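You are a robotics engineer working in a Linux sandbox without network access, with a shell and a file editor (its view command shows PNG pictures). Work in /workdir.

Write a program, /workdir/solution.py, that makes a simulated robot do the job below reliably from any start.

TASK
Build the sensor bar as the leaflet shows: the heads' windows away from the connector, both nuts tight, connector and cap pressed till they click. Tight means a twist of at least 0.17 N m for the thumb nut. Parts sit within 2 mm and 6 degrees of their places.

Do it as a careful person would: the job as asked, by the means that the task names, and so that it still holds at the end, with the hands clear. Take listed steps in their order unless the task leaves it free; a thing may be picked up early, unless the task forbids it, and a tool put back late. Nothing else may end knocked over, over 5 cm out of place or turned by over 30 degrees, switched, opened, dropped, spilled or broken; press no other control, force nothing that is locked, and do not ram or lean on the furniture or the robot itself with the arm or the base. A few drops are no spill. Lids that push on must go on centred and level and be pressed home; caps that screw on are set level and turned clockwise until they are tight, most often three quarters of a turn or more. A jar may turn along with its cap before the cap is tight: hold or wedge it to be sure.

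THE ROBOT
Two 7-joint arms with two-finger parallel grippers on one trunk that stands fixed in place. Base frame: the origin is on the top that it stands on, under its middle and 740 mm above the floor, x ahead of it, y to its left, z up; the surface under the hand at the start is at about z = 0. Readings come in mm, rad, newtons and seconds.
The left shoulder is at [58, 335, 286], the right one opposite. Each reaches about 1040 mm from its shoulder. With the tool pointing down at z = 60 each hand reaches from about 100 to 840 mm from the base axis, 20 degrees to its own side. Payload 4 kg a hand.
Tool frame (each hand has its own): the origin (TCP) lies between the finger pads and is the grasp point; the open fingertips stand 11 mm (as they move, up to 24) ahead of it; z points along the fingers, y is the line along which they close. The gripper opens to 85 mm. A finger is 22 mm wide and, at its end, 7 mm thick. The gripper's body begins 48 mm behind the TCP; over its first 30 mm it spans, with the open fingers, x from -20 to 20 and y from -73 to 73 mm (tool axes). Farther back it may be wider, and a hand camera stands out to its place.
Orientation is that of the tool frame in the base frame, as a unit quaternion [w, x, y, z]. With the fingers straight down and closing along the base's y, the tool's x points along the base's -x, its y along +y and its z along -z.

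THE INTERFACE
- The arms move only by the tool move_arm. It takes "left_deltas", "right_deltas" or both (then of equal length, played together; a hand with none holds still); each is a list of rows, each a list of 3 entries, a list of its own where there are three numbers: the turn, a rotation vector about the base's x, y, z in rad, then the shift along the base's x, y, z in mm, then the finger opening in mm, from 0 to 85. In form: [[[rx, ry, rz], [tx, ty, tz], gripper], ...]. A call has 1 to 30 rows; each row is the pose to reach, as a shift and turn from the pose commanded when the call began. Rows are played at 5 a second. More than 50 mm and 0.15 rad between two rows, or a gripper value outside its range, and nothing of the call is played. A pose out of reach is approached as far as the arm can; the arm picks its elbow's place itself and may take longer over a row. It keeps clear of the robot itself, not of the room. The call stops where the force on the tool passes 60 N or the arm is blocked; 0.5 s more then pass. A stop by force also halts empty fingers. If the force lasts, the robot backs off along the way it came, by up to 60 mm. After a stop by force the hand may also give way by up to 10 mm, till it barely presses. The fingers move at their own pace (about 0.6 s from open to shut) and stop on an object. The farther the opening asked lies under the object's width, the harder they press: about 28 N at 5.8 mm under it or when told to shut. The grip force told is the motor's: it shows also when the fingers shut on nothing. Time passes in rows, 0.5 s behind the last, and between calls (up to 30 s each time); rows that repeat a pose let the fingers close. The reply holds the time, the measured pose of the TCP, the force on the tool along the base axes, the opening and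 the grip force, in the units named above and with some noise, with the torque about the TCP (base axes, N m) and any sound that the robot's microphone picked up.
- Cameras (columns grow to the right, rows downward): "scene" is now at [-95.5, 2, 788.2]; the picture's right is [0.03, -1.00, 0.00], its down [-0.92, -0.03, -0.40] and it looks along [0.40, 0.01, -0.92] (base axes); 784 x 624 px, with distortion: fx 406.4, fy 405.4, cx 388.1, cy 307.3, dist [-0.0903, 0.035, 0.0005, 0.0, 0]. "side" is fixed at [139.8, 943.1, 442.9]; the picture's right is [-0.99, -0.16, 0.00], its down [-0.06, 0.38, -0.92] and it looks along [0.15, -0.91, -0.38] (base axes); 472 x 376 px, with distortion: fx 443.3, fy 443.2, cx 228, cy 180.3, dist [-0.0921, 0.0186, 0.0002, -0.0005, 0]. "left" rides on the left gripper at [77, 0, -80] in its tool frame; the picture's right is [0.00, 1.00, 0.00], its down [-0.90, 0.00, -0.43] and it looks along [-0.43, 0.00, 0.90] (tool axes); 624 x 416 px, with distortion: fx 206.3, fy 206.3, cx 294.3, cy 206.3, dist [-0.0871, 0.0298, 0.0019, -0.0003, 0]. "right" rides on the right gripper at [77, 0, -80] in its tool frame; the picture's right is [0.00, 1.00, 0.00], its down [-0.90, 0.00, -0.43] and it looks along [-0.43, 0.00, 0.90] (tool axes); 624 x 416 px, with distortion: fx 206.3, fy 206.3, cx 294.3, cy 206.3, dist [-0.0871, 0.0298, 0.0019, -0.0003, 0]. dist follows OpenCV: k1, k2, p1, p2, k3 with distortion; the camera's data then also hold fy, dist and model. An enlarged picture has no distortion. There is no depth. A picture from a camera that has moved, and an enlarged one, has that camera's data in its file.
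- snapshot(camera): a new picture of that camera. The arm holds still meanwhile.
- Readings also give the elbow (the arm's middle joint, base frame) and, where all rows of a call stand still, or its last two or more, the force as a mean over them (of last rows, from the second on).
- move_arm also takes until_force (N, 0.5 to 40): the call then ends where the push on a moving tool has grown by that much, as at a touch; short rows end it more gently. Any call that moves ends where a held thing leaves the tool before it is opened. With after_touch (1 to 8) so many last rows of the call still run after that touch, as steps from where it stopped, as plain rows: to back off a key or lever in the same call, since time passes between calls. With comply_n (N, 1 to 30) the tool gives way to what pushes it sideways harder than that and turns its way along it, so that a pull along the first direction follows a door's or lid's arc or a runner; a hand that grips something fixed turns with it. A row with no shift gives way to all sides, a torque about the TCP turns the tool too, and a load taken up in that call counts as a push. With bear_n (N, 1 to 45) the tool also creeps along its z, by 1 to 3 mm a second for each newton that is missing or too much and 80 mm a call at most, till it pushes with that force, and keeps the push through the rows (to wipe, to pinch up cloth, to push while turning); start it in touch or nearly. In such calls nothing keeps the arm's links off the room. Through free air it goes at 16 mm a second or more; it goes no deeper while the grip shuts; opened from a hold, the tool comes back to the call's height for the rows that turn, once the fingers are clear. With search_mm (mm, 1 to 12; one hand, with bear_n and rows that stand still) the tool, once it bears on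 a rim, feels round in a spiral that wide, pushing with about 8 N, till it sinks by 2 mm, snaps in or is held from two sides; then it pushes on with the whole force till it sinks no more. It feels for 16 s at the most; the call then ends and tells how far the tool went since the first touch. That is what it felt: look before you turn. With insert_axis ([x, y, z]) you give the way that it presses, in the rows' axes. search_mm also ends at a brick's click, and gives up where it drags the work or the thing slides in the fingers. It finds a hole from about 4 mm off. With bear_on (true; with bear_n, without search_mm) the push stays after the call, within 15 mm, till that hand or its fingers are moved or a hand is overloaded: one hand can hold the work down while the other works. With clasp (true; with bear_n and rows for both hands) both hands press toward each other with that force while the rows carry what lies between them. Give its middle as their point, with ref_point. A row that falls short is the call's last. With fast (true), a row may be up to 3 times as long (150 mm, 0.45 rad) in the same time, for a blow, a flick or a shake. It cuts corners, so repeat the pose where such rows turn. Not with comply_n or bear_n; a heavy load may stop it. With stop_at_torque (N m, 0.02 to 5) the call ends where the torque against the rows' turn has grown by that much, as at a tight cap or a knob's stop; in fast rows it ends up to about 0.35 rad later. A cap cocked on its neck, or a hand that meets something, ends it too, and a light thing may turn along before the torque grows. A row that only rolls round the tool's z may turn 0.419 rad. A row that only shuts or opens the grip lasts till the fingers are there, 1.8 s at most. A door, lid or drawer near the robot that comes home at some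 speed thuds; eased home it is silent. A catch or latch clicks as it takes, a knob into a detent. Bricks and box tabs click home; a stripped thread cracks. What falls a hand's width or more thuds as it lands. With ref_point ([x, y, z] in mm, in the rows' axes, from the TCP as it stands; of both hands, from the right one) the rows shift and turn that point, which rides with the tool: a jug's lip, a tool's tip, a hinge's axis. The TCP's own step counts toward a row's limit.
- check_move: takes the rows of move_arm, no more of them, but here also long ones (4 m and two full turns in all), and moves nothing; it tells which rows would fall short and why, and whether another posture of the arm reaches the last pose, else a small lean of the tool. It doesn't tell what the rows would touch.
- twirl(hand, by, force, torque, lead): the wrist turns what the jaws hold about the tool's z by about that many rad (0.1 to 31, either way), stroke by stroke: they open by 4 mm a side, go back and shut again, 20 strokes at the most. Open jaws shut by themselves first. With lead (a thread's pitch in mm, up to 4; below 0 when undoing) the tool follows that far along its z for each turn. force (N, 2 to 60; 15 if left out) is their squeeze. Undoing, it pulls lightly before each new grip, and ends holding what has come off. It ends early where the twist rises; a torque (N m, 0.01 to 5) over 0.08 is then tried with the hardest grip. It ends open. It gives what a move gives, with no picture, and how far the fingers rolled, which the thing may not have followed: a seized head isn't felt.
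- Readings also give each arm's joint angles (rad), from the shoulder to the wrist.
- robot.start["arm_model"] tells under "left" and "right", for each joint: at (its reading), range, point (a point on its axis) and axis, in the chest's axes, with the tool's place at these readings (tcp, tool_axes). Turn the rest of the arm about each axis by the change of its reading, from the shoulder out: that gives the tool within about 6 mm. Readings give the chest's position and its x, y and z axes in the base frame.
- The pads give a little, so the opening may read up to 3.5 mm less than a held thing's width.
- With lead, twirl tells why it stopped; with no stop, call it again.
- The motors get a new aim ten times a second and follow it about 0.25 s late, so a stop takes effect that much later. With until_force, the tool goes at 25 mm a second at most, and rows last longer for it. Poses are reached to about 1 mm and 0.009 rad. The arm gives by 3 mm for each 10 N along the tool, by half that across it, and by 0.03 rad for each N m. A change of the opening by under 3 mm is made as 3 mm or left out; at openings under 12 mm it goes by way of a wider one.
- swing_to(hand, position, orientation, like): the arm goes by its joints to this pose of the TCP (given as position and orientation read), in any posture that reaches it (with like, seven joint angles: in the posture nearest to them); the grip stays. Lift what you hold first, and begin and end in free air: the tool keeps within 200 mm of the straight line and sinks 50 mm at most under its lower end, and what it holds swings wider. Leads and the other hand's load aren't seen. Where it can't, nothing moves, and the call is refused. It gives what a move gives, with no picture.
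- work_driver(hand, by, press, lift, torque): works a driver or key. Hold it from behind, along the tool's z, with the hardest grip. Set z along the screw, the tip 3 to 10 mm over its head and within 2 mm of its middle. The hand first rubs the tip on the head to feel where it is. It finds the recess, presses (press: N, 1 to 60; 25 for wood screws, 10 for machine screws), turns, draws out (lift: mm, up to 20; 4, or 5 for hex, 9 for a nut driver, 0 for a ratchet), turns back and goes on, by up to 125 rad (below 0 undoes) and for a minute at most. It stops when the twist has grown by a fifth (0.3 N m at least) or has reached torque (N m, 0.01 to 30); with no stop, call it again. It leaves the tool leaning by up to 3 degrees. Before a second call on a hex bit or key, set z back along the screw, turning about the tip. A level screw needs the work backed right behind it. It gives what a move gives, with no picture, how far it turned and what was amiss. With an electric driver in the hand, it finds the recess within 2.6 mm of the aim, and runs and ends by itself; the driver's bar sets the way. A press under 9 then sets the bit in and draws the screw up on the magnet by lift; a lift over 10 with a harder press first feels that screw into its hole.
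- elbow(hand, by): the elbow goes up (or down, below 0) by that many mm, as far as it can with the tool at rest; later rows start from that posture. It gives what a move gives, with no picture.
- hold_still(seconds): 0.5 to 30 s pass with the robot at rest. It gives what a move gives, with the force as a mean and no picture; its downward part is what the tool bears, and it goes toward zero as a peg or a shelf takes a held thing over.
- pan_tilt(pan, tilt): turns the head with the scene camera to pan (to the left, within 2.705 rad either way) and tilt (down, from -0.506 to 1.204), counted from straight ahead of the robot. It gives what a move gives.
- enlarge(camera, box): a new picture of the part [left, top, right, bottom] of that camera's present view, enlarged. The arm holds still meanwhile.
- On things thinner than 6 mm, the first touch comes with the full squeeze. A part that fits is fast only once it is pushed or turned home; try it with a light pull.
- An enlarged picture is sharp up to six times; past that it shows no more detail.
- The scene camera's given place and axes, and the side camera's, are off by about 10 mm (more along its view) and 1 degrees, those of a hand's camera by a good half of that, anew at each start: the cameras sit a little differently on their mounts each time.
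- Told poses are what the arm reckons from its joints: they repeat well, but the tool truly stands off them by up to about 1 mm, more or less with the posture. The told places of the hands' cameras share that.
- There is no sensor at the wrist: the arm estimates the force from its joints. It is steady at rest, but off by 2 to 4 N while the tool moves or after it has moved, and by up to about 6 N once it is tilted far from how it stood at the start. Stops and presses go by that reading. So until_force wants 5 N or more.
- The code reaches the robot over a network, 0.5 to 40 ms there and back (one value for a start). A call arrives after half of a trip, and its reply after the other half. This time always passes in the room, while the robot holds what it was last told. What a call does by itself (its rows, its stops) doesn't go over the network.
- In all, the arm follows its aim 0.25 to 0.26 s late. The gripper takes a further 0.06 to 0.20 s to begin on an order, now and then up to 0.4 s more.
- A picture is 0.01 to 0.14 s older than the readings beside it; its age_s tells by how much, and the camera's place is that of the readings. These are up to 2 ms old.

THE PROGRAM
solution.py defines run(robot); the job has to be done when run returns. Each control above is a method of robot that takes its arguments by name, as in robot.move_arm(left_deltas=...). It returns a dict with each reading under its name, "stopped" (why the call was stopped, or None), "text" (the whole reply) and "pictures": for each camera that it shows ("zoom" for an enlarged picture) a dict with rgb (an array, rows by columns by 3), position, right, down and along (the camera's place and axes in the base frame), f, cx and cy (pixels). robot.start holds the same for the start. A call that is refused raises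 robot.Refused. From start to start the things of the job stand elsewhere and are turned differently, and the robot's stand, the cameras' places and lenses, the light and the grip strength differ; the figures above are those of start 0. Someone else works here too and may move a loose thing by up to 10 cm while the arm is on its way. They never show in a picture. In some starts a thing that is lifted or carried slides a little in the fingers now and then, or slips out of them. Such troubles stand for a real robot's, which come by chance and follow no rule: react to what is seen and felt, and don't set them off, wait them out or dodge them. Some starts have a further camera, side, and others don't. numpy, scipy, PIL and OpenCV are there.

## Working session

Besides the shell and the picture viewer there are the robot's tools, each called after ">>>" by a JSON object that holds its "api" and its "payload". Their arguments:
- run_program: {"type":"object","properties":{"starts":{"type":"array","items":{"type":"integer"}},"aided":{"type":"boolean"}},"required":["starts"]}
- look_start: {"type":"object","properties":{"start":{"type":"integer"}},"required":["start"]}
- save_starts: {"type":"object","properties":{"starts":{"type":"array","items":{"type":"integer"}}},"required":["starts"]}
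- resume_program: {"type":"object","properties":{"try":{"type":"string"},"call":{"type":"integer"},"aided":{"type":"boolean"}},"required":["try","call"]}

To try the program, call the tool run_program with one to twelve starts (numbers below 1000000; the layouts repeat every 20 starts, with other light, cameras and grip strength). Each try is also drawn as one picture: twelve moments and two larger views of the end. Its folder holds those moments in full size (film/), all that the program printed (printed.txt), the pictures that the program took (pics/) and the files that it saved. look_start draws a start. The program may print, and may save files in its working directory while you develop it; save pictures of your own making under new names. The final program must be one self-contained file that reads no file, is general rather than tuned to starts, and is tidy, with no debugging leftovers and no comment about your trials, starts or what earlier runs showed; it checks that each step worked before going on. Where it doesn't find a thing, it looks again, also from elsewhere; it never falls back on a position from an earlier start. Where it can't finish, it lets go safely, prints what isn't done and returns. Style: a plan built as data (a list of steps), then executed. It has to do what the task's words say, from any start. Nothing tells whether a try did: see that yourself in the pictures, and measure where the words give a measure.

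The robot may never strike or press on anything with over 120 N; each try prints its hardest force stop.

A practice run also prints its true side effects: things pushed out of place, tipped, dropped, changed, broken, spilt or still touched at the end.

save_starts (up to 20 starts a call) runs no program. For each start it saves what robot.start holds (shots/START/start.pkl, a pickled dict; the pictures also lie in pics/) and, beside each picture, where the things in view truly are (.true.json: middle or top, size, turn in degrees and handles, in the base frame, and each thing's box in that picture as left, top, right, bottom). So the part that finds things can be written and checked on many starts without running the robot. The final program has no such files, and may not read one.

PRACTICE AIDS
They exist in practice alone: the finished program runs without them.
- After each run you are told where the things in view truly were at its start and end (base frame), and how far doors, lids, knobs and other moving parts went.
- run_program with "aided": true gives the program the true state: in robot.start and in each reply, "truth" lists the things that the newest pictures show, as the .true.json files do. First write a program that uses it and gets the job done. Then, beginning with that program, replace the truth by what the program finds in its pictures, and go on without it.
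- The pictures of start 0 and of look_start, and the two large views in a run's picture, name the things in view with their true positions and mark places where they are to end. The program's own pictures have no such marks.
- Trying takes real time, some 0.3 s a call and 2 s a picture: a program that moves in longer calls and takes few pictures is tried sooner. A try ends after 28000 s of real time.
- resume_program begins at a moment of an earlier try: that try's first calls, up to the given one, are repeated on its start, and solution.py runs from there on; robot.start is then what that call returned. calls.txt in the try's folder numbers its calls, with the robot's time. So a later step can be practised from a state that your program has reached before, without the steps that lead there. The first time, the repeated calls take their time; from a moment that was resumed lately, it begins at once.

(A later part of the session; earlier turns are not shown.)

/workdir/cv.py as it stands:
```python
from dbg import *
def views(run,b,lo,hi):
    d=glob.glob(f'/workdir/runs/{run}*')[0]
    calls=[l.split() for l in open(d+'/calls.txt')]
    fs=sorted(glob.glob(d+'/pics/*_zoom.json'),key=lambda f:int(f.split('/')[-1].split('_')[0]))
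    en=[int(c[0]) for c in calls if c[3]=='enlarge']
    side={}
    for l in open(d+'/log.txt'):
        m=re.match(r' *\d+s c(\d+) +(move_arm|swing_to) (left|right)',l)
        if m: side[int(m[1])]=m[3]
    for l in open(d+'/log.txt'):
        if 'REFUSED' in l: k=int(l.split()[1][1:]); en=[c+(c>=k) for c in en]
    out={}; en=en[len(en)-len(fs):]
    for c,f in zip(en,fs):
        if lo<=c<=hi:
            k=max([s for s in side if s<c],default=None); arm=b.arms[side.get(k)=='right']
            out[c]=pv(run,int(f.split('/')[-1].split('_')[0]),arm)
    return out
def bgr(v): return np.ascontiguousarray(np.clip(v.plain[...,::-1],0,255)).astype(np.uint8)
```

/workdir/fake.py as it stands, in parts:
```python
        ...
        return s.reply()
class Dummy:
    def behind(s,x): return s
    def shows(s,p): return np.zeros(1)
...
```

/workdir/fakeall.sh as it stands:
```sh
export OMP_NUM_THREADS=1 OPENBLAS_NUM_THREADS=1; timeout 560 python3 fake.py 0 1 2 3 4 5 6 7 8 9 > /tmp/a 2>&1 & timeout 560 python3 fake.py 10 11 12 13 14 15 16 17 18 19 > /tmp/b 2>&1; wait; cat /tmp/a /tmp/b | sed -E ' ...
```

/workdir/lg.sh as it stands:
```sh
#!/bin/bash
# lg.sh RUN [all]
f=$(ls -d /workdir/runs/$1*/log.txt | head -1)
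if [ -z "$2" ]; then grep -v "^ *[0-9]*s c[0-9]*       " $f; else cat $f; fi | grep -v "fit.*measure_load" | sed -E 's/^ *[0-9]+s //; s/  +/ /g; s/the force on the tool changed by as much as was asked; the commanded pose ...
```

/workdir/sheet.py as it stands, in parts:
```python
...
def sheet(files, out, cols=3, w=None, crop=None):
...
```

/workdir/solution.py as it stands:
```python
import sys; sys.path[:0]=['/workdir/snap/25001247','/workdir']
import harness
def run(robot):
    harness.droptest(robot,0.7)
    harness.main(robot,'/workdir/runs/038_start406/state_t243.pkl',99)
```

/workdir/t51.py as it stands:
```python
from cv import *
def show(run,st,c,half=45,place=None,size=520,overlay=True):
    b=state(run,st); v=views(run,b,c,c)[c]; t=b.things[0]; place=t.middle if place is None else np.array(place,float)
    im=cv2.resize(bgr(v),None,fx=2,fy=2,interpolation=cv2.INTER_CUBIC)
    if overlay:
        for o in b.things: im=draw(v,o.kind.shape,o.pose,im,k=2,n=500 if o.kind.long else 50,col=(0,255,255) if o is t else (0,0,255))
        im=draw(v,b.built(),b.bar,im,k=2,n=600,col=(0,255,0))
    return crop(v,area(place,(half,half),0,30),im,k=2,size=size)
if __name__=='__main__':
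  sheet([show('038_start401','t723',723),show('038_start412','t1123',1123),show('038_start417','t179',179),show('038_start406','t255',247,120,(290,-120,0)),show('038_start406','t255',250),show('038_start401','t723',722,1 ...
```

```bash
cd /workdir && export OMP_NUM_THREADS=1 OPENBLAS_NUM_THREADS=1; for r in runs/0[23]*; do if ! grep -q "^drop" $r/printed.txt 2>/dev/null; then s=$(grep -h "slipped" $r/printed.txt | sed -E 's/.*: the (.*) has.*/\1/' | tr '\n' ','); [ -n "$s" ] && echo "$r $s"; fi; done; cat > t53.py <<'EOF'
from t51 import *
sheet([show('043','t1149',1058,110,(400,176,0),overlay=False,size=700),show('043','t1149',1090,110,(400,176,0),overlay=False,size=700),show('043','t1149',1095,110,(400,176,0),overlay=False,size=700)],'v/s.png',3)
EOF
python3 t53.py
```

```text
runs/029_start108 nut,
runs/030_start208 head,
runs/033_start303 connector,
runs/033_start309 head,nut,nut,
runs/035_start324 cover,
runs/035_start328 yellow lens,
runs/035_start337 yellow lens,nut,
```

View /workdir/v/s.png

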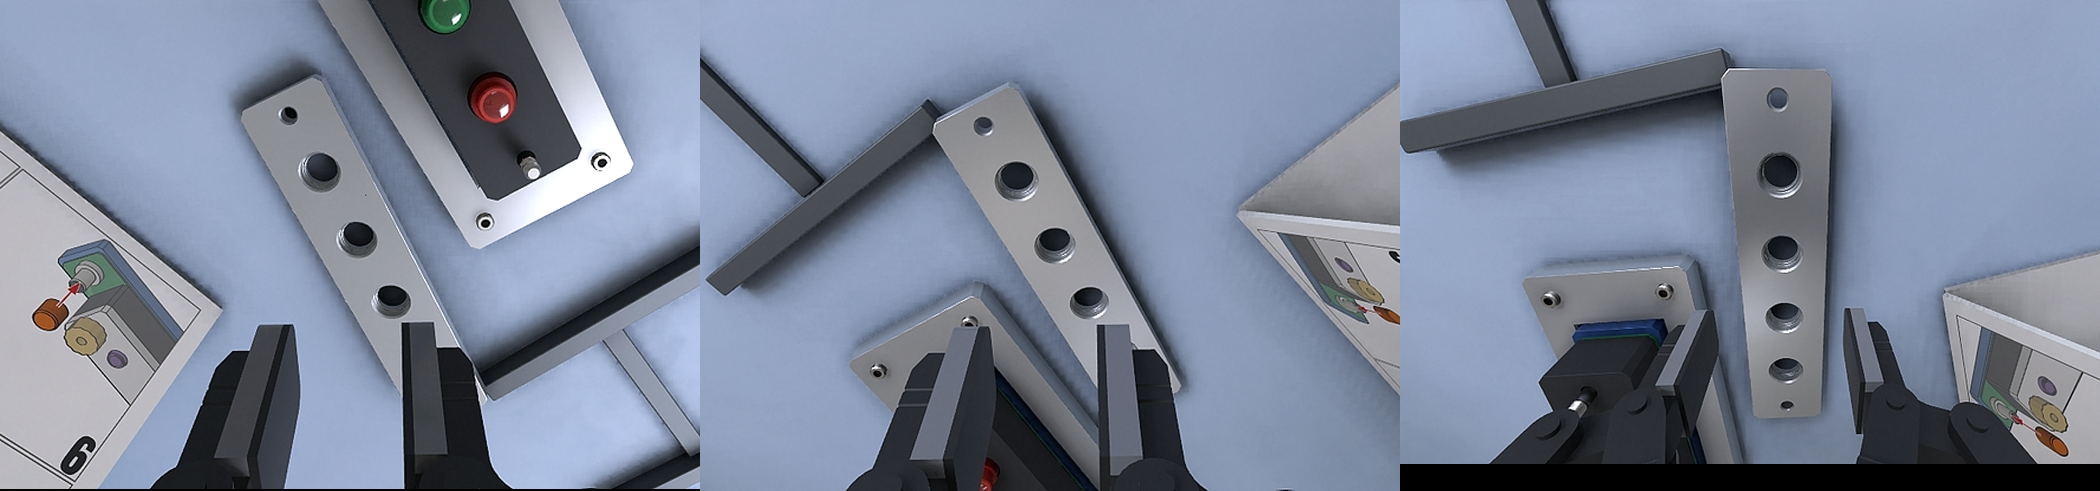

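```bash
cd /workdir && for r in 042 043; do W=150 ./lg.sh $r all | grep -v "fit " | grep -B9 -A8 "TROUBLE.*no free way" | cut -c1-140; echo; done
```

```text
c1209 refused swing_to it found no way there; nothing moved
c1209 refused swing_to it found no way there; nothing moved
c1209 refused swing_to it found no way there; nothing moved
c1210 swing_to right [ 599.8 -502.9 160.3] F [0.7 2.9 2.6] op 23.9 t 2850.6 
c1210 refused swing_to it found no way there; nothing moved
c1210 refused swing_to it found no way there; nothing moved
c1210 refused swing_to it found no way there; nothing moved
c1210 refused swing_to it found no way there; nothing moved
c1210 !! set_aside the right arm finds no free way
c1210 TROUBLE nut the right arm finds no free way
c1210 == saved t1210
c1210 RECOVER True
c1211 move_arm right [ 599.9 -502.2 175.3] F [0.1 0.9 0.8] op 23.9 t 2853.7 
c1212 move_arm right [ 599.9 -502.4 68.9] F [0.4 2.8 0.9] op 23.9 t 2858.5 
c1213 swing_to right [ 678.9 -497.5 301.1] F [-1.2 3.6 0.1] op 23.9 t 2864.2 
c1214 swing_to right [ 641.1 -478.1 300.9] F [0.5 1.4 0.3] op 23.9 t 2866.5 
c1215 swing_to right [ 541.2 -416.6 70.9] F [2. 0.5 2.3] op 23.9 t 2868.1 
c1216 swing_to right [ 490.4 -301.2 70.8] F [ 0.1 0.6 -0.2] op 23.9 t 2870.6 

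c502 refused swing_to it found no way there; nothing moved
c502 refused swing_to it found no way there; nothing moved
c502 refused swing_to it found no way there; nothing moved
c502 refused swing_to it found no way there; nothing moved
c502 refused swing_to it found no way there; nothing moved
c503 swing_to left [586.2 499.9 157.5] F [ 0.5 0.6 -1.7] op 12.8 t 1391.7 
c503 refused swing_to it found no way there; nothing moved
c503 refused swing_to it found no way there; nothing moved
c503 !! set_aside the left arm finds no free way
c503 TROUBLE head the left arm finds no free way
c503 == saved t503
c503 RECOVER True
c504 move_arm left [585.4 500.3 171.6] F [-0.5 1.1 -2.9] op 12.8 t 1395.7 
c505 move_arm left [585.6 500.1 72. ] F [ 0.9 0.3 -2.8] op 12.8 t 1400.4 
c505 refused swing_to it found no way there; nothing moved
c506 move_arm left [585.9 500.2 91.5] F [-0.2 1.6 -2.2] op 12.8 t 1401.6 
c507 swing_to left [533.2 589. 52.4] F [ 0.9 0.7 -1.9] op 12.8 t 1405.2 
c508 swing_to left [459.5 528.8 82.7] F [ 0.6 -1.3 -0.1] op 12.8 t 1408.6 
```

```bash
cd /workdir && W=150 ./lg.sh 042 all | grep -v "fit " | grep -B48 "TROUBLE.*no free way" | cut -c1-140 | uniq -c | head -36; echo;  W=150 ./lg.sh 043 all | grep -v "fit " | grep -B32 "TROUBLE.*no free way" | cut -c1-140 | uniq -c | head -24; grep -c refused runs/03[35]*/log.txt
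```

```text
      1 c1173 update nut 0.87 [ 407.81 -149.15 11.6 ] yaw 111.5 tilt 90.0
      1 c1174 search nut [ 408.81 -150.24 11.6 ] yaw 107.4 tilt 90.0
      1 c1174 update nut 1.47 [ 408.81 -150.24 11.6 ] yaw 107.4 tilt 90.0
      1 c1175 move_arm right [ 381.8 -132. 128.3] F [0.5 0.7 1.4] op 23.9 t 2783.3 
      1 c1176 swing_to right [ 400.3 -145.5 134.1] F [-1. 1.5 0.4] op 23.9 t 2785.2 
      1 c1178 move_arm right {'until_force': 12} [ 399.5 -146.5 62.6] F [1.1 0.1 2. ] op 23.9 t 2788.8 
      1 c1180 move_arm right {'until_force': 8} [ 399.5 -145.9 49.5] F [0.6 0. 4.2] op 23.9 t 2790.5 
      1 c1181 move_arm right {'until_force': 8} [ 399.6 -145.9 27.8] F [ 0.1 -0.6 3.1] op 23.9 t 2792.4 
      1 c1182 move_arm right [ 399.6 -145.9 27.8] F [ 0.2 -0.5 2.9] op 14.0 t 2793.7 
      1 c1182 take nut right [ 400.04 -145.64 28.95] yaw 107.4 tilt 180.0 w 14.0 op 24.0 cost 2.0
      1 c1183 move_arm right [ 399.9 -145.2 42.2] F [-0.3 0. 2.2] op 14.0 t 2801.1 
      1 c1184 move_arm right [ 399.6 -145.6 67.9] F [1.6 1.8 1.6] op 14.0 t 2802.3 
      1 c1185 swing_to right [ 467.9 -236.2 98.7] F [1.8 2.5 1.6] op 14.0 t 2804.0 
      1 c1186 swing_to right [ 506.4 -349.2 98.5] F [1.7 0.6 0.9] op 14.0 t 2805.8 
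      1 c1187 measure_load [ 6.27 7.17 -15.98] yaw 180.0 tilt 90.0
      1 c1188 move_arm right {'until_force': 8} [ 506.9 -349.9 36.5] F [-0.4 0.9 2.6] op 14.0 t 2809.1 
      1 c1189 move_arm right {'until_force': 5} [ 506.9 -350. 27.9] F [0.2 1.3 3.2] op 14.0 t 2811.2 stopped in row 7 (right hand): TOUCH 
      1 c1190 move_arm right [ 506.8 -350. 27.8] F [0.3 1.3 2.6] op 23.7 t 2812.5 
      1 c1191 move_arm right [ 507.1 -349.9 58. ] F [1. 0.6 0.1] op 23.7 t 2814.0 
      1 c1192 move_arm right [ 507.1 -350.1 118. ] F [ 2.2 2. -1.8] op 23.7 t 2815.1 
      1 c1193 swing_to right [ 490.8 -335.3 129. ] F [ 2. -0.7 0.8] op 23.7 t 2816.7 
      1 c1194 update nut 0.46 [ 516.06 -351.36 11.6 ] yaw 120.0 tilt 90.0
      1 c1195 search nut [ 520.38 -358.6 11.6 ] yaw 119.9 tilt 90.0
      1 c1195 update nut 1.46 [ 520.38 -358.6 11.6 ] yaw 119.9 tilt 90.0
      1 c1196 move_arm right [ 490.9 -335.4 128.7] F [ 2. -0.7 0.8] op 33.6 t 2819.5 
      1 c1197 swing_to right [ 455.5 -369.8 139. ] F [2.2 1. 1.2] op 33.6 t 2820.9 
      1 c1198 swing_to right [ 428.6 -389. 66.1] F [ 0.9 1.4 -0.7] op 33.6 t 2824.5 
      1 c1199 swing_to right [ 472.6 -386.4 114.6] F [-1.1 4.1 -0.3] op 33.6 t 2826.2 
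      1 c1201 move_arm right {'until_force': 12} [ 472.3 -385.6 42.5] F [ 2.2 2.6 -0.4] op 33.6 t 2829.8 
      1 c1203 move_arm right {'until_force': 8} [ 481.3 -379.3 34.6] F [1.3 2.6 1. ] op 33.6 t 2831.5 
      1 c1204 move_arm right {'until_force': 8} [ 496.4 -370.6 22.7] F [0.5 1.7 0.2] op 33.6 t 2833.4 
      1 c1205 move_arm right [ 496.4 -370.7 22.9] F [0.2 1.5 1.5] op 23.9 t 2834.7 
      1 c1205 take nut right [ 497.27 -371.87 23.84] yaw 29.9 tilt 125.0 w 23.2 op 33.2 cost -3.4
      1 c1206 move_arm right [ 496.9 -370.2 37.1] F [0.8 3.5 0. ] op 23.9 t 2837.7 
      1 c1207 move_arm right [ 496.1 -370.3 68.4] F [0.1 4.2 0.7] op 23.9 t 2839.0 
      1 c1208 swing_to right [ 462.8 -357.1 71.7] F [ 0.8 1.1 -0.5] op 23.9 t 2846.8 

      1 c482 move_arm left {'until_force': 5} [510.5 365.7 26.6] F [ 0.7 -2.3 2.7] op 20.8 t 1350.1 
      1 c483 move_arm left [510.6 365.7 25.4] F [ 0.5 -2.6 0.1] op 30.8 t 1351.3 
      1 c484 move_arm left [510.9 366.7 55.6] F [ 0.3 -1.2 -0.3] op 30.8 t 1352.6 
      1 c485 move_arm left [510.4 366.5 115.6] F [ 1.1 -0.9 0.3] op 30.8 t 1353.7 
      1 c486 swing_to left [523.8 389.7 116.5] F [ 1.2 -0.5 0.5] op 30.8 t 1354.7 
      1 c487 update head 0.93 [510. 365.16 10. ] yaw 150.0 tilt 180.0
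      1 c488 search head [510.35 365.1 10. ] yaw 149.1 tilt 180.0
      1 c488 update head 1.18 [510.35 365.1 10. ] yaw 149.1 tilt 180.0
      1 c489 move_arm left [523.6 389.5 116.4] F [ 1.1 -0.7 0.5] op 22.8 t 1357.8 
      1 c490 swing_to left [523.6 433.6 194.5] F [ 0.2 0. -0.9] op 22.8 t 1359.8 
      1 c491 swing_to left [475.5 485.7 68.5] F [-0.2 -1.1 -1. ] op 22.8 t 1364.1 
      1 c492 swing_to left [472.6 387.6 114.4] F [-0.4 0.2 -2.5] op 22.8 t 1366.5 
      1 c494 move_arm left {'until_force': 12} [472.9 386.9 43.7] F [-0.5 1.3 -2.4] op 22.8 t 1370.0 
      1 c496 move_arm left {'until_force': 8} [480.6 382.2 35.8] F [-0.5 0.9 -2.1] op 22.8 t 1371.6 
      1 c497 move_arm left {'until_force': 8} [496.8 372.9 24.2] F [-1.2 1.1 -2.9] op 22.8 t 1373.5 
      1 c498 move_arm left [496.7 372.9 24.2] F [-1.3 1. -3.1] op 12.8 t 1374.7 
      1 c498 take head left [497.61 372.72 24.04] yaw -30.9 tilt 125.0 w 13.0 op 23.0 cost -3.6
      1 c499 move_arm left [496.7 373.1 39.2] F [-0.8 0.5 -2. ] op 12.8 t 1379.2 
      1 c500 move_arm left [496.7 373.2 71.8] F [-0.2 1.1 -2.4] op 12.8 t 1380.6 
      1 c501 swing_to left [452.7 349.2 72.6] F [ 0. -0.9 0.1] op 12.8 t 1387.6 
      1 c501 refused swing_to it found no way there; nothing moved
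      1 c502 move_arm left [452.5 349.2 91.3] F [ 0.4 -1. 0. ] op 12.8 t 1388.7 
      6 c502 refused swing_to it found no way there; nothing moved
      1 c503 swing_to left [586.2 499.9 157.5] F [ 0.5 0.6 -1.7] op 12.8 t 1391.7 
runs/033_start302/log.txt:0
runs/033_start303/log.txt:0
runs/033_start305/log.txt:0
runs/033_start306/log.txt:0
runs/033_start309/log.txt:0
runs/033_start311/log.txt:0
runs/033_start314/log.txt:0
runs/033_start316/log.txt:0
runs/035_start324/log.txt:0
runs/035_start328/log.txt:0
runs/035_start330/log.txt:0
runs/035_start333/log.txt:0
runs/035_start335/log.txt:0
runs/035_start337/log.txt:0
runs/035_start338/log.txt:0
runs/035_start339/log.txt:0
```

```bash
cd /workdir && export OMP_NUM_THREADS=1 OPENBLAS_NUM_THREADS=1; sed -i 's/^class Dummy:/core.fit=lambda s,g,*a,**k: Fit(g,1,1)\nclass Dummy:/' fake.py; bash fakeall.sh | cut -c1-220; python3 -m pyflakes core.py 2>&1 | head; awk 'length>115' core.py | wc -l
```

```text
0 18s 365 boar:l15 HIGH88 head:l15 conn:r55 HIGH94 HIGH89 nut:r0 nut:r0 cap:r0
1 24s 383 head:l15 head:l30 conn:l35 cove:l15 nut:l0 nut:l0 cap:r0
2 26s 377 conn:r55 HIGH89 cove:l15 nut:r0 nut:r0 cap:l0
3 20s 372 conn:l35 HIGH89 gree:l15 nut:r0 nut:r0 cap:r0
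4 50s 400 boar:l15 HIGH88 conn:l35 HIGH89 cove:l15 nut:r0 nut:l0 nut:l0 cap:l0
5 16s 370 head:r15 conn:r50 nut:r0 nut:r0 cap:r0
6 11s 357 conn:r55 nut:l0 nut:l0 cap:r0
7 33s 420 head:r15 conn:r35 red :r30 nut:r15 nut:r0 nut:l15 nut:r0 cap:r0
8 27s 409 head:r30 HIGH85 head:r15 conn:l35 yell:r15 nut:l0 nut:r0 cap:r0
9 13s 367 conn:r50 HIGH87 cove:l15 nut:l0 nut:l0 cap:r0
10 33s 381 conn:l55 HIGH89 HIGH128 nut:r0 nut:r0 cap:l0
11 29s 394 conn:l55 cove:l15 nut:l15 nut:l0 nut:l0 cap:l0
12 21s 375 HIGH85 conn:r55 HIGH87 cove:l30 HIGH111 nut:r0 HIGH96 nut:r0 cap:r0
13 29s 418 head:r30 head:r15 conn:r55 purp:r15 nut:r0 nut:r0 cap:r0
14 25s 396 head:r30 head:r15 conn:r55 yell:r15 nut:r0 nut:r0 cap:r0
15 28s 407 boar:l15 HIGH91 conn:l35 HIGH89 gree:l55 cove:l30 HIGH111 nut:r0 nut:r0 cap:r0
16 43s 414 head:r15 conn:r15 conn:r55 purp:r15 nut:r0 HIGH86 nut:r0 cap:r15 cap:r0
17 32s 363 conn:l35 HIGH97 yell:l15 nut:l0 nut:r0 cap:r0
18 32s 399 head:r30 conn:l55 HIGH87 cove:r30 HIGH111 nut:r0 nut:r0 cap:r0
19 22s 389 head:l30 conn:r55 red :r15 nut:r0 nut:r15 nut:r0 cap:r0
python3.13: No module named pyflakes
6
```

```bash
cd /workdir && export OMP_NUM_THREADS=1 OPENBLAS_NUM_THREADS=1; (timeout 570 python3 tsurvey.py 0 3 6 9 12 15 > /tmp/a 2>&1 & timeout 570 python3 tsurvey.py 1 4 8 11 14 18 > /tmp/b 2>&1; wait); cat /tmp/a /tmp/b | cut -c1-250
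```

```text
0 61s baf  1.44/0.99 | boa  1.10/0.87 | cov  1.03/0.63 | tra  0.97/0.50 | hea  0.95/0.75 | red s 0.95/0.00 | gre  1.19/0.00 | yel  1.16/0.00 | pur d 1.01/0.00 | nut  1.32/0.00 | cap  1.22/0.00 | con s 0.88/0.58 | RACK [ 10.73 -41.38 -12.  ] yaw 179.9
3 71s baf  1.35/0.84 | boa  1.53/1.18 | cov  1.30/0.81 | tra  0.76/0.00 | hea  0.71/0.57 | red  1.23/0.00 | gre  0.92/0.00 | yel  1.42/0.00 | pur  0.90/0.00 | nut  1.15/0.00 | cap  1.03/0.00 | con s 0.90/0.62 | RACK [  9.98 -40.05 -12.  ] yaw 179.9 t
6 79s baf  1.13/0.80 | boa  1.31/0.95 | cov  1.26/0.75 | tra  0.63/0.00 | hea  1.09/0.50 | red  1.09/0.00 | gre  1.02/0.00 | yel  1.50/0.00 | pur  1.20/0.00 | nut  1.11/0.00 | cap  1.15/0.00 | con s 0.81/0.51 | RACK [ 10.34 -40.16 -12.  ] yaw -180.0 
9 68s baf  1.47/1.00 | boa  1.56/0.98 | cov  1.23/0.84 | tra  1.04/0.43 | hea  1.45/0.51 | red d 1.10/0.00 | gre  1.16/0.00 | yel  1.46/0.76 | pur  1.27/0.00 | nut  1.40/0.00 | cap  1.26/0.00 | con s 0.86/0.55 | RACK [ 10.49 -39.8  -12.  ] yaw 179.9 
12 59s baf  1.45/0.99 | boa  1.30/1.06 | cov  1.19/0.72 | tra  0.62/0.00 | hea  1.24/0.50 | red  1.16/0.00 | gre  1.22/0.00 | yel d 1.15/0.00 | pur  1.09/0.00 | nut  1.26/0.00 | cap  1.14/0.00 | con s 0.82/0.56 | RACK [ 10.06 -39.81 -12.  ] yaw -180.
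15 56s baf  1.28/0.90 | boa  1.00/0.70 | cov  0.90/0.57 | tra  0.88/0.00 | hea  1.37/0.69 | red d 1.16/0.00 | gre s 1.11/0.00 | yel  1.27/0.00 | pur  1.18/0.00 | nut  1.19/0.00 | cap  1.21/0.00 | con s 0.77/0.52 | RACK [ 11.89 -38.03 -12.  ] yaw 179.
1 67s baf  1.40/0.91 | boa  1.46/1.07 | cov  1.26/0.83 | tra  1.05/0.46 | hea  1.19/0.53 | red d 0.93/0.00 | gre d 0.95/0.00 | yel  1.40/0.00 | pur  1.37/0.00 | nut  1.32/0.00 | cap  1.27/0.00 | con s 0.76/0.58 | RACK [ 10.24 -40.41 -12.  ] yaw -0.1 
4 72s baf  1.43/0.82 | boa  1.53/1.11 | cov  1.19/0.72 | tra  0.69/0.00 | hea  0.80/0.54 | red  1.05/0.00 | gre  1.14/0.00 | yel  1.32/0.00 | pur  1.04/0.00 | nut  1.28/0.00 | cap  1.12/0.00 | con s 0.82/0.56 | RACK [ 10.17 -40.13 -12.  ] yaw 0.0 til
8 66s baf  1.36/0.90 | boa  1.42/1.08 | cov  1.13/0.74 | tra  0.65/0.00 | hea  0.80/0.57 | red d 0.91/0.00 | gre d 0.91/0.00 | yel  1.20/0.00 | pur  1.25/0.00 | nut  1.17/0.00 | cap  1.07/0.00 | con s 0.94/0.55 | RACK [ 10.68 -39.84 -12.  ] yaw 179.7
11 62s baf  1.26/0.87 | boa  1.39/1.12 | cov  1.23/0.71 | tra  0.71/0.00 | hea  1.22/0.69 | red  1.01/0.00 | gre  1.05/0.00 | yel d 0.96/0.00 | pur  1.05/0.00 | nut  1.22/0.00 | cap  1.11/0.00 | con s 0.85/0.60 | RACK [ 10.8  -39.61 -12.  ] yaw 0.1 t
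14 55s baf  1.35/0.87 | boa  1.39/1.07 | cov  1.15/0.69 | tra  0.62/0.00 | hea  0.84/0.57 | red  1.06/0.00 | gre d 0.93/0.00 | yel  1.22/0.00 | pur  0.98/0.00 | nut  1.30/0.00 | cap  1.04/0.00 | con s 0.73/0.63 | RACK [ 10.34 -40.52 -12.  ] yaw 0.1 t
18 53s baf  1.01/0.74 | boa  1.37/1.13 | cov  1.22/0.68 | tra  0.65/0.00 | hea  0.99/0.43 | red  1.04/0.00 | gre  1.07/0.00 | yel  1.38/0.84 | pur  1.16/0.00 | nut dU 1.31/0.00 | cap  1.08/0.00 | con s 0.90/0.63 | RACK [ 10.69 -40.01 -12.  ] yaw 179.
```

```bash
cd /workdir && cp core.py solution.py && cp core.py v/solution_044.py
```

```text
(no output)
```

>>> {"api": "run_program", "payload": {"starts": [500,501,507,512,522,523,525,526,529,531]}}

```text
start 500: the program ran to its end; ended at 1333 s after 641 calls; force stops 0; side effects: none; picture: runs/044_start500/film.png
truly, at the start (base frame, mm): circuit board middle [286.0, 346.0, 17.0], turned -65.0 degrees; light baffle middle [516.0, 384.0, 12.0], turned -63.0 degrees; cover plate middle [212.0, 317.0, 16.0], turned -65.0 degrees; sensor head middle [195.0, -126.0, 24.0], turned -103.0 degrees; red lens middle [459.0, -377.0, 8.0], turned -130.0 degrees; sensor head middle [184.0, -174.0, 24.0], turned -103.0 degrees; green lens middle [176.0, -27.0, 8.0], turned 98.0 degrees; sensor head middle [172.0, -223.0, 24.0], turned -103.0 degrees; yellow lens middle [466.0, -155.0, 8.0], turned 59.0 degrees; sensor head middle [161.0, -272.0, 24.0], turned -103.0 degrees; purple lens middle [437.0, -4.0, 8.0], turned -10.0 degrees; thumb nut middle [209.0, 19.0, 7.0], turned -9.0 degrees; thumb nut middle [423.0, -73.0, 7.0], turned 135.0 degrees; round connector middle [110.0, -402.0, 10.0], turned 4.0 degrees; connector cap middle [367.0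, -49.0, 7.0], turned 179.0 degrees; bar base middle [315.0, 50.0, 34.0], turned -90.0 degrees
truly, at the end (base frame, mm): circuit board middle [315.0, 50.0, 24.0], turned -90.0 degrees; light baffle middle [315.0, 65.0, 33.0], turned -90.0 degrees; cover plate middle [315.0, 65.0, 49.0], turned -90.0 degrees; sensor head middle [315.0, 79.0, 31.0], turned -90.0 degrees; red lens middle [315.0, 119.0, 48.0], turned 33.0 degrees; sensor head middle [315.0, 43.0, 31.0], turned -90.0 degrees; green lens middle [315.0, 83.0, 48.0], turned 137.0 degrees; sensor head middle [315.0, 7.0, 31.0], turned -90.0 degrees; yellow lens middle [315.0, 47.0, 48.0], turned -94.0 degrees; sensor head middle [315.0, 115.0, 31.0], turned -90.0 degrees; purple lens middle [315.0, 11.0, 48.0], turned 8.0 degrees; thumb nut middle [315.0, 147.0, 60.0], turned 125.0 degrees; thumb nut middle [315.0, -17.0, 60.0], turned 50.0 degrees; round connector middle [315.0, -45.0, 26.0], turned -113.0 degrees; connector cap middle [316.0, -45.0, 37.0], turned 81.0 degrees
Trouble with the red lens: the red lens isn't where it was.
The sensor bar is built.

start 501: the program ran to its end; ended at 1405 s after 671 calls; force stops 0; side effects: none; picture: runs/044_start501/film.png
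truly, at the start (base frame, mm): circuit board middle [317.0, 358.0, 17.0], turned -110.0 degrees; light baffle middle [507.0, 415.0, 12.0], turned -166.0 degrees; cover plate middle [243.0, 389.0, 16.0], turned -110.0 degrees; sensor head middle [180.0, -170.0, 24.0], turned -98.0 degrees; red lens middle [397.0, -53.0, 8.0], turned -117.0 degrees; sensor head middle [173.0, -219.0, 24.0], turned -98.0 degrees; green lens middle [169.0, -77.0, 8.0], turned 89.0 degrees; sensor head middle [165.0, -269.0, 24.0], turned -98.0 degrees; yellow lens middle [469.0, -350.0, 8.0], turned -18.0 degrees; sensor head middle [158.0, -318.0, 24.0], turned -98.0 degrees; purple lens middle [328.0, -436.0, 8.0], turned -130.0 degrees; thumb nut middle [213.0, 92.0, 7.0], turned -139.0 degrees; thumb nut middle [435.0, 57.0, 7.0], turned 10.0 degrees; round connector middle [415.0, -1.0, 10.0], turned -125.0 degrees; connector cap middle [447.0, -240.0, 7.0], turned -8.0 degrees; leaflet middle [598.0, -63.0, 133.0], turned -98.0 degrees
truly, at the end (base frame, mm): circuit board middle [315.0, 50.0, 24.0], turned -90.0 degrees; light baffle middle [315.0, 65.0, 33.0], turned -90.0 degrees; cover plate middle [315.0, 66.0, 49.0], turned -90.0 degrees; sensor head middle [315.0, 7.0, 31.0], turned -90.0 degrees; red lens middle [316.0, 120.0, 48.0], turned 103.0 degrees; sensor head middle [315.0, 43.0, 31.0], turned -90.0 degrees; green lens middle [316.0, 83.0, 48.0], turned 135.0 degrees; sensor head middle [316.0, 79.0, 31.0], turned -90.0 degrees; yellow lens middle [315.0, 47.0, 48.0], turned -69.0 degrees; sensor head middle [316.0, 115.0, 31.0], turned -90.0 degrees; purple lens middle [316.0, 11.0, 48.0], turned -44.0 degrees; thumb nut middle [315.0, 147.0, 60.0],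 turned -121.0 degrees; thumb nut middle [315.0, -17.0, 60.0], turned -35.0 degrees; round connector middle [315.0, -45.0, 26.0], turned 132.0 degrees; connector cap middle [315.0, -45.0, 37.0], turned -53.0 degrees
Trouble with the nut: the nut isn't where it was.
The sensor bar is built.

start 507: the program ran to its end; ended at 1517 s after 708 calls; force stops 0; side effects: none; picture: runs/044_start507/film.png
truly, at the start (base frame, mm): circuit board middle [241.0, 78.0, 17.0], turned -64.0 degrees; light baffle middle [434.0, 130.0, 12.0], turned -41.0 degrees; cover plate middle [167.0, 48.0, 16.0], turned -64.0 degrees; sensor head middle [247.0, -441.0, 24.0], turned -90.0 degrees; red lens middle [176.0, -424.0, 8.0], turned -127.0 degrees; sensor head middle [247.0, -491.0, 24.0], turned -90.0 degrees; green lens middle [420.0, -203.0, 8.0], turned 100.0 degrees; sensor head middle [247.0, -541.0, 24.0], turned -90.0 degrees; yellow lens middle [438.0, -455.0, 8.0], turned -112.0 degrees; sensor head middle [246.0, -591.0, 24.0], turned -90.0 degrees; purple lens middle [232.0, -726.0, 8.0], turned 21.0 degrees; thumb nut middle [170.0, -477.0, 7.0], turned -135.0 degrees; thumb nut middle [161.0, -309.0, 7.0], turned -115.0 degrees; round connector middle [523.0, -534.0, 10.0], turned -70.0 degrees; connector cap middle [466.0, -573.0, 7.0], turned 90.0 degrees; plate rest middle [203.0, 65.0, 6.0], turned -64.0 degrees
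truly, at the end (base frame, mm): circuit board middle [315.0, -250.0, 24.0], turned -90.0 degrees; light baffle middle [315.0, -235.0, 33.0], turned -90.0 degrees; cover plate middle [315.0, -235.0, 49.0], turned -90.0 degrees; sensor head middle [315.0, -221.0, 31.0], turned -90.0 degrees; red lens middle [315.0, -181.0, 48.0], turned 51.0 degrees; sensor head middle [315.0, -185.0, 31.0], turned -90.0 degrees; green lens middle [315.0, -217.0, 48.0], turned 89.0 degrees; sensor head middle [315.0, -257.0, 31.0], turned -90.0 degrees; yellow lens middle [315.0, -253.0, 48.0], turned 96.0 degrees; sensor head middle [315.0, -293.0, 31.0], turned -90.0 degrees; purple lens middle [315.0, -289.0, 48.0], turned 136.0 degrees; thumb nut middle [315.0, -317.0, 60.0], turned -170.0 degrees; thumb nut middle [315.0, -153.0, 60.0], turned -55.0 degrees; round connector middle [315.0, -345.0, 26.0], turned -12.0 degrees; connector cap middle [315.0, -345.0, 37.0], turned 165.0 degrees
Trouble with the board: the board isn't where it was.
The sensor bar is built.

start 512: the program ran to its end; ended at 1495 s after 659 calls; force stops 0; side effects: none; picture: runs/044_start512/film.png
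truly, at the start (base frame, mm): circuit board middle [285.0, 425.0, 17.0], turned -75.0 degrees; light baffle middle [463.0, 507.0, 12.0], turned 131.0 degrees; cover plate middle [206.0, 409.0, 16.0], turned -75.0 degrees; sensor head middle [257.0, -50.0, 24.0], turned -93.0 degrees; red lens middle [192.0, 57.0, 8.0], turned -62.0 degrees; sensor head middle [254.0, -100.0, 24.0], turned -93.0 degrees; green lens middle [195.0, -258.0, 8.0], turned -4.0 degrees; sensor head middle [252.0, -150.0, 24.0], turned -93.0 degrees; yellow lens middle [158.0, -39.0, 8.0], turned 129.0 degrees; sensor head middle [249.0, -200.0, 24.0], turned -93.0 degrees; purple lens middle [370.0, 157.0, 8.0], turned 42.0 degrees; thumb nut middle [432.0, -324.0, 7.0], turned -142.0 degrees; thumb nut middle [257.0, 102.0, 7.0], turned 153.0 degrees; round connector middle [578.0, -139.0, 10.0], turned -31.0 degrees; connector cap middle [456.0, -99.0, 7.0], turned 172.0 degrees; leaflet middle [613.0, 165.0, 133.0], turned -90.0 degrees
truly, at the end (base frame, mm): circuit board middle [314.0, 150.0, 24.0], turned -90.0 degrees; light baffle middle [315.0, 165.0, 33.0], turned 90.0 degrees; cover plate middle [315.0, 165.0, 49.0], turned -90.0 degrees; sensor head middle [314.0, 179.0, 31.0], turned -90.0 degrees; red lens middle [315.0, 219.0, 48.0], turned 9.0 degrees; sensor head middle [314.0, 143.0, 31.0], turned -90.0 degrees; green lens middle [315.0, 183.0, 48.0], turned 62.0 degrees; sensor head middle [314.0, 107.0, 31.0], turned -90.0 degrees; yellow lens middle [315.0, 147.0, 48.0], turned -19.0 degrees; sensor head middle [314.0, 215.0, 31.0], turned -90.0 degrees; purple lens middle [315.0, 111.0, 48.0], turned 124.0 degrees; thumb nut middle [315.0, 83.0, 60.0],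 turned 172.0 degrees; thumb nut middle [315.0, 247.0, 60.0], turned 28.0 degrees; round connector middle [315.0, 55.0, 26.0], turned -81.0 degrees; connector cap middle [315.0, 55.0, 37.0], turned 103.0 degrees
Trouble with the baffle: the baffle isn't where it was.
The sensor bar is built.

start 522: the program ran to its end; ended at 1462 s after 637 calls; force stops 0; side effects: none; picture: runs/044_start522/film.png
truly, at the start (base frame, mm): circuit board middle [347.0, 444.0, 17.0], turned -86.0 degrees; light baffle middle [465.0, 495.0, 12.0], turned 63.0 degrees; cover plate middle [267.0, 443.0, 16.0], turned -86.0 degrees; sensor head middle [210.0, -122.0, 24.0], turned -88.0 degrees; red lens middle [468.0, -248.0, 8.0], turned -103.0 degrees; sensor head middle [212.0, -172.0, 24.0], turned -88.0 degrees; green lens middle [386.0, 78.0, 8.0], turned 66.0 degrees; sensor head middle [214.0, -222.0, 24.0], turned -88.0 degrees; yellow lens middle [193.0, -33.0, 8.0], turned 11.0 degrees; sensor head middle [216.0, -272.0, 24.0], turned -88.0 degrees; purple lens middle [448.0, -137.0, 8.0], turned -39.0 degrees; thumb nut middle [399.0, -381.0, 7.0], turned 7.0 degrees; thumb nut middle [230.0, 80.0, 7.0], turned -129.0 degrees; round connector middle [151.0, 109.0, 10.0], turned 20.0 degrees; connector cap middle [187.0, -352.0, 7.0], turned -73.0 degrees; leaflet middle [623.0, 97.0, 133.0], turned -90.0 degrees
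truly, at the end (base frame, mm): circuit board middle [315.0, 100.0, 24.0], turned -90.0 degrees; light baffle middle [315.0, 115.0, 33.0], turned 90.0 degrees; cover plate middle [315.0, 115.0, 49.0], turned -90.0 degrees; sensor head middle [315.0, 57.0, 31.0], turned -90.0 degrees; red lens middle [316.0, 169.0, 48.0], turned 41.0 degrees; sensor head middle [315.0, 93.0, 31.0], turned -90.0 degrees; green lens middle [315.0, 132.0, 48.0], turned 147.0 degrees; sensor head middle [315.0, 165.0, 31.0], turned -90.0 degrees; yellow lens middle [315.0, 96.0, 48.0], turned -127.0 degrees; sensor head middle [315.0, 129.0, 31.0], turned -90.0 degrees; purple lens middle [315.0, 61.0, 48.0], turned -70.0 degrees; thumb nut middle [315.0, 33.0, 60.0], turned -78.0 degrees; thumb nut middle [315.0, 197.0, 60.0], turned -116.0 degrees; round connector middle [315.0, 5.0, 26.0], turned -36.0 degrees; connector cap middle [315.0, 5.0, 38.0], turned 152.0 degrees
The sensor bar is built.

start 523: the program ran to its end; ended at 1407 s after 644 calls; force stops 0; side effects: none; picture: runs/044_start523/film.png
truly, at the start (base frame, mm): circuit board middle [263.0, 313.0, 17.0], turned -75.0 degrees; light baffle middle [417.0, 296.0, 12.0], turned 38.0 degrees; cover plate middle [185.0, 297.0, 16.0], turned -75.0 degrees; sensor head middle [288.0, -166.0, 24.0], turned -92.0 degrees; red lens middle [452.0, -12.0, 8.0], turned 60.0 degrees; sensor head middle [286.0, -216.0, 24.0], turned -92.0 degrees; green lens middle [197.0, -379.0, 8.0], turned 132.0 degrees; sensor head middle [285.0, -266.0, 24.0], turned -92.0 degrees; yellow lens middle [397.0, -70.0, 8.0], turned 36.0 degrees; sensor head middle [283.0, -316.0, 24.0], turned -92.0 degrees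; purple lens middle [160.0, -253.0, 8.0], turned 156.0 degrees; thumb nut middle [210.0, 76.0, 7.0], turned -56.0 degrees; thumb nut middle [480.0, -286.0, 7.0], turned 131.0 degrees; round connector middle [383.0, 66.0, 10.0], turned -33.0 degrees; connector cap middle [333.0, -420.0, 7.0], turned -117.0 degrees; leaflet middle [616.0, -17.0, 133.0], turned -91.0 degrees
truly, at the end (base frame, mm): circuit board middle [315.0, 49.0, 24.0], turned -90.0 degrees; light baffle middle [315.0, 64.0, 33.0], turned -90.0 degrees; cover plate middle [315.0, 64.0, 49.0], turned -90.0 degrees; sensor head middle [315.0, 6.0, 31.0], turned -90.0 degrees; red lens middle [315.0, 118.0, 48.0], turned -122.0 degrees; sensor head middle [315.0, 114.0, 31.0], turned -90.0 degrees; green lens middle [315.0, 82.0, 48.0], turned 147.0 degrees; sensor head middle [315.0, 42.0, 31.0], turned -90.0 degrees; yellow lens middle [315.0, 46.0, 48.0], turned 1.0 degrees; sensor head middle [315.0, 78.0, 31.0], turned -90.0 degrees; purple lens middle [315.0, 10.0, 48.0], turned 83.0 degrees; thumb nut middle [315.0, 147.0, 60.0], turned 50.0 degrees; thumb nut middle [315.0, -17.0, 60.0], turned 67.0 degrees; round connector middle [315.0, -45.0, 26.0], turned 179.0 degrees; connector cap middle [315.0, -45.0, 37.0], turned 146.0 degrees
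Trouble with the cap: the cap has slipped out of the fingers.
The sensor bar is built.

start 525: the program ran to its end; ended at 1619 s after 661 calls; force stops 0; side effects: none; picture: runs/044_start525/film.png
truly, at the start (base frame, mm): circuit board middle [331.0, 335.0, 17.0], turned -77.0 degrees; light baffle middle [497.0, 318.0, 12.0], turned -78.0 degrees; cover plate middle [252.0, 321.0, 16.0], turned -77.0 degrees; sensor head middle [267.0, -229.0, 24.0], turned -87.0 degrees; red lens middle [162.0, -184.0, 8.0], turned 61.0 degrees; sensor head middle [270.0, -279.0, 24.0], turned -87.0 degrees; green lens middle [368.0, 13.0, 8.0], turned 35.0 degrees; sensor head middle [273.0, -329.0, 24.0], turned -87.0 degrees; yellow lens middle [302.0, -483.0, 8.0], turned 157.0 degrees; sensor head middle [276.0, -379.0, 24.0], turned -87.0 degrees; purple lens middle [167.0, -148.0, 8.0], turned 83.0 degrees; thumb nut middle [446.0, -146.0, 7.0], turned -86.0 degrees; thumb nut middle [459.0, -202.0, 7.0], turned 155.0 degrees; round connector middle [468.0, -287.0, 10.0], turned 115.0 degrees; connector cap middle [492.0, -324.0, 7.0], turned 99.0 degrees; small parts rack middle [331.0, -301.0, 10.0], turned -87.0 degrees
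truly, at the end (base frame, mm): circuit board middle [315.0, 0.0, 24.0], turned -90.0 degrees; light baffle middle [315.0, 14.0, 33.0], turned -90.0 degrees; cover plate middle [315.0, 14.0, 49.0], turned -90.0 degrees; sensor head middle [315.0, -43.0, 31.0], turned -90.0 degrees; red lens middle [315.0, 68.0, 48.0], turned 79.0 degrees; sensor head middle [315.0, 29.0, 31.0], turned -90.0 degrees; green lens middle [315.0, 32.0, 48.0], turned -105.0 degrees; sensor head middle [315.0, 65.0, 31.0], turned -90.0 degrees; yellow lens middle [315.0, -3.0, 48.0], turned 41.0 degrees; sensor head middle [315.0, -7.0, 31.0], turned -90.0 degrees; purple lens middle [315.0, -39.0, 48.0], turned 4.0 degrees; thumb nut middle [315.0, -67.0, 60.0], turned 148.0 degrees; thumb nut middle [315.0, 97.0, 60.0], turned -29.0 degrees; round connector middle [315.0, -95.0, 26.0], turned -131.0 degrees; connector cap middle [315.0, -96.0, 37.0], turned 36.0 degrees
Trouble with the green lens: the green lens isn't where it was.
The sensor bar is built.

start 526: the program ran to its end; ended at 1510 s after 731 calls; force stops 0; side effects: none; picture: runs/044_start526/film.png
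truly, at the start (base frame, mm): circuit board middle [353.0, 322.0, 17.0], turned -84.0 degrees; light baffle middle [161.0, 200.0, 12.0], turned 77.0 degrees; cover plate middle [273.0, 318.0, 16.0], turned -84.0 degrees; sensor head middle [254.0, -202.0, 24.0], turned -87.0 degrees; red lens middle [451.0, -16.0, 8.0], turned -169.0 degrees; sensor head middle [257.0, -252.0, 24.0], turned -87.0 degrees; green lens middle [258.0, -31.0, 8.0], turned 119.0 degrees; sensor head middle [260.0, -302.0, 24.0], turned -87.0 degrees; yellow lens middle [438.0, -164.0, 8.0], turned -127.0 degrees; sensor head middle [263.0, -352.0, 24.0], turned -87.0 degrees; purple lens middle [164.0, -207.0, 8.0], turned -166.0 degrees; thumb nut middle [157.0, -71.0, 7.0], turned -71.0 degrees; thumb nut middle [240.0, -78.0, 7.0], turned -145.0 degrees; round connector middle [393.0, -36.0, 10.0], turned -55.0 degrees; connector cap middle [361.0, -419.0, 7.0], turned 121.0 degrees; leaflet middle [616.0, -26.0, 133.0], turned -78.0 degrees
truly, at the end (base frame, mm): circuit board middle [315.0, 50.0, 24.0], turned -90.0 degrees; light baffle middle [315.0, 65.0, 33.0], turned -90.0 degrees; cover plate middle [315.0, 65.0, 49.0], turned -90.0 degrees; sensor head middle [316.0, 115.0, 31.0], turned -90.0 degrees; red lens middle [316.0, 119.0, 48.0], turned -160.0 degrees; sensor head middle [315.0, 43.0, 31.0], turned -90.0 degrees; green lens middle [316.0, 83.0, 48.0], turned -155.0 degrees; sensor head middle [315.0, 7.0, 31.0], turned -90.0 degrees; yellow lens middle [315.0, 47.0, 48.0], turned 112.0 degrees; sensor head middle [316.0, 79.0, 31.0], turned -90.0 degrees; purple lens middle [315.0, 11.0, 48.0], turned 100.0 degrees; thumb nut middle [315.0, 147.0, 60.0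], turned -10.0 degrees; thumb nut middle [315.0, -17.0, 60.0], turned 145.0 degrees; round connector middle [315.0, -45.0, 26.0], turned -66.0 degrees; connector cap middle [315.0, -45.0, 37.0], turned 123.0 degrees
Trouble with the cap: the right hand stopped short: stopped in row 4 (right hand): the force on the tool changed by as much as was asked; the commanded pose now lies on the row's line, as far along as the tool got.
Trouble with the cap: the cap doesn't click.
Trouble with the cap: the cap doesn't click.
The sensor bar is built.

start 529: the program ran to its end; ended at 1601 s after 670 calls; force stops 0; side effects: none; picture: runs/044_start529/film.png
truly, at the start (base frame, mm): circuit board middle [314.0, 490.0, 17.0], turned -83.0 degrees; light baffle middle [515.0, 490.0, 12.0], turned 23.0 degrees; cover plate middle [234.0, 485.0, 16.0], turned -83.0 degrees; sensor head middle [137.0, -78.0, 24.0], turned -66.0 degrees; red lens middle [460.0, -32.0, 8.0], turned -179.0 degrees; sensor head middle [157.0, -123.0, 24.0], turned -66.0 degrees; green lens middle [228.0, 116.0, 8.0], turned 135.0 degrees; sensor head middle [177.0, -169.0, 24.0], turned -66.0 degrees; yellow lens middle [207.0, 57.0, 8.0], turned 173.0 degrees; sensor head middle [197.0, -215.0, 24.0], turned -66.0 degrees; purple lens middle [174.0, 68.0, 8.0], turned 65.0 degrees; thumb nut middle [431.0, 32.0, 7.0], turned -176.0 degrees; thumb nut middle [440.0, 94.0, 7.0], turned -49.0 degrees; round connector middle [491.0, -177.0, 10.0], turned 153.0 degrees; connector cap middle [449.0, -106.0, 7.0], turned -23.0 degrees; bar base middle [315.0, 150.0, 34.0], turned -90.0 degrees
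truly, at the end (base frame, mm): circuit board middle [315.0, 151.0, 24.0], turned -90.0 degrees; light baffle middle [315.0, 165.0, 33.0], turned -90.0 degrees; cover plate middle [315.0, 165.0, 49.0], turned -90.0 degrees; sensor head middle [315.0, 108.0, 31.0], turned -90.0 degrees; red lens middle [315.0, 219.0, 48.0], turned 37.0 degrees; sensor head middle [315.0, 144.0, 31.0], turned -90.0 degrees; green lens middle [315.0, 183.0, 48.0], turned 166.0 degrees; sensor head middle [315.0, 180.0, 31.0], turned -90.0 degrees; yellow lens middle [315.0, 147.0, 48.0], turned 11.0 degrees; sensor head middle [315.0, 216.0, 31.0], turned -90.0 degrees; purple lens middle [315.0, 111.0, 48.0], turned 5.0 degrees; thumb nut middle [315.0, 247.0, 60.0], turned 48.0 degrees; thumb nut middle [315.0, 83.0, 60.0], turned -57.0 degrees; round connector middle [315.0, 55.0, 26.0], turned -147.0 degrees; connector cap middle [315.0, 55.0, 37.0], turned -89.0 degrees
Trouble with the head: the head has slipped out of the fingers.
Trouble with the red lens: the red lens isn't where it was.
The sensor bar is built.

start 531: the program ran to its end; ended at 1565 s after 695 calls; force stops 0; side effects: none; picture: runs/044_start531/film.png
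truly, at the start (base frame, mm): circuit board middle [222.0, 496.0, 17.0], turned -94.0 degrees; light baffle middle [380.0, 595.0, 12.0], turned -15.0 degrees; cover plate middle [143.0, 507.0, 16.0], turned -94.0 degrees; sensor head middle [239.0, 42.0, 24.0], turned -84.0 degrees; red lens middle [173.0, 102.0, 8.0], turned -103.0 degrees; sensor head middle [244.0, -8.0, 24.0], turned -84.0 degrees; green lens middle [183.0, -191.0, 8.0], turned -177.0 degrees; sensor head middle [250.0, -58.0, 24.0], turned -84.0 degrees; yellow lens middle [416.0, -199.0, 8.0], turned 2.0 degrees; sensor head middle [255.0, -108.0, 24.0], turned -84.0 degrees; purple lens middle [190.0, 203.0, 8.0], turned 28.0 degrees; thumb nut middle [260.0, 275.0, 7.0], turned -148.0 degrees; thumb nut middle [222.0, 142.0, 7.0], turned -36.0 degrees; round connector middle [392.0, 161.0, 10.0], turned -6.0 degrees; connector cap middle [277.0, -219.0, 7.0], turned 102.0 degrees; leaflet middle [568.0, 300.0, 133.0], turned -96.0 degrees
truly, at the end (base frame, mm): circuit board middle [315.0, 250.0, 24.0], turned -90.0 degrees; light baffle middle [315.0, 265.0, 33.0], turned -90.0 degrees; cover plate middle [315.0, 265.0, 49.0], turned -90.0 degrees; sensor head middle [315.0, 207.0, 31.0], turned -90.0 degrees; red lens middle [315.0, 320.0, 48.0], turned -37.0 degrees; sensor head middle [316.0, 279.0, 31.0], turned -90.0 degrees; green lens middle [315.0, 284.0, 48.0], turned -163.0 degrees; sensor head middle [316.0, 315.0, 31.0], turned -90.0 degrees; yellow lens middle [315.0, 248.0, 48.0], turned -59.0 degrees; sensor head middle [315.0, 243.0, 31.0], turned -90.0 degrees; purple lens middle [315.0, 212.0, 48.0], turned -32.0 degrees; thumb nut middle [315.0, 347.0, 60.0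], turned -110.0 degrees; thumb nut middle [315.0, 183.0, 60.0], turned 54.0 degrees; round connector middle [315.0, 155.0, 26.0], turned -77.0 degrees; connector cap middle [315.0, 155.0, 37.0], turned -138.0 degrees; plate rest middle [183.0, 504.0, 6.0], turned -94.0 degrees
Trouble with the connector: the connector isn't where it was.
The sensor bar is built.
```

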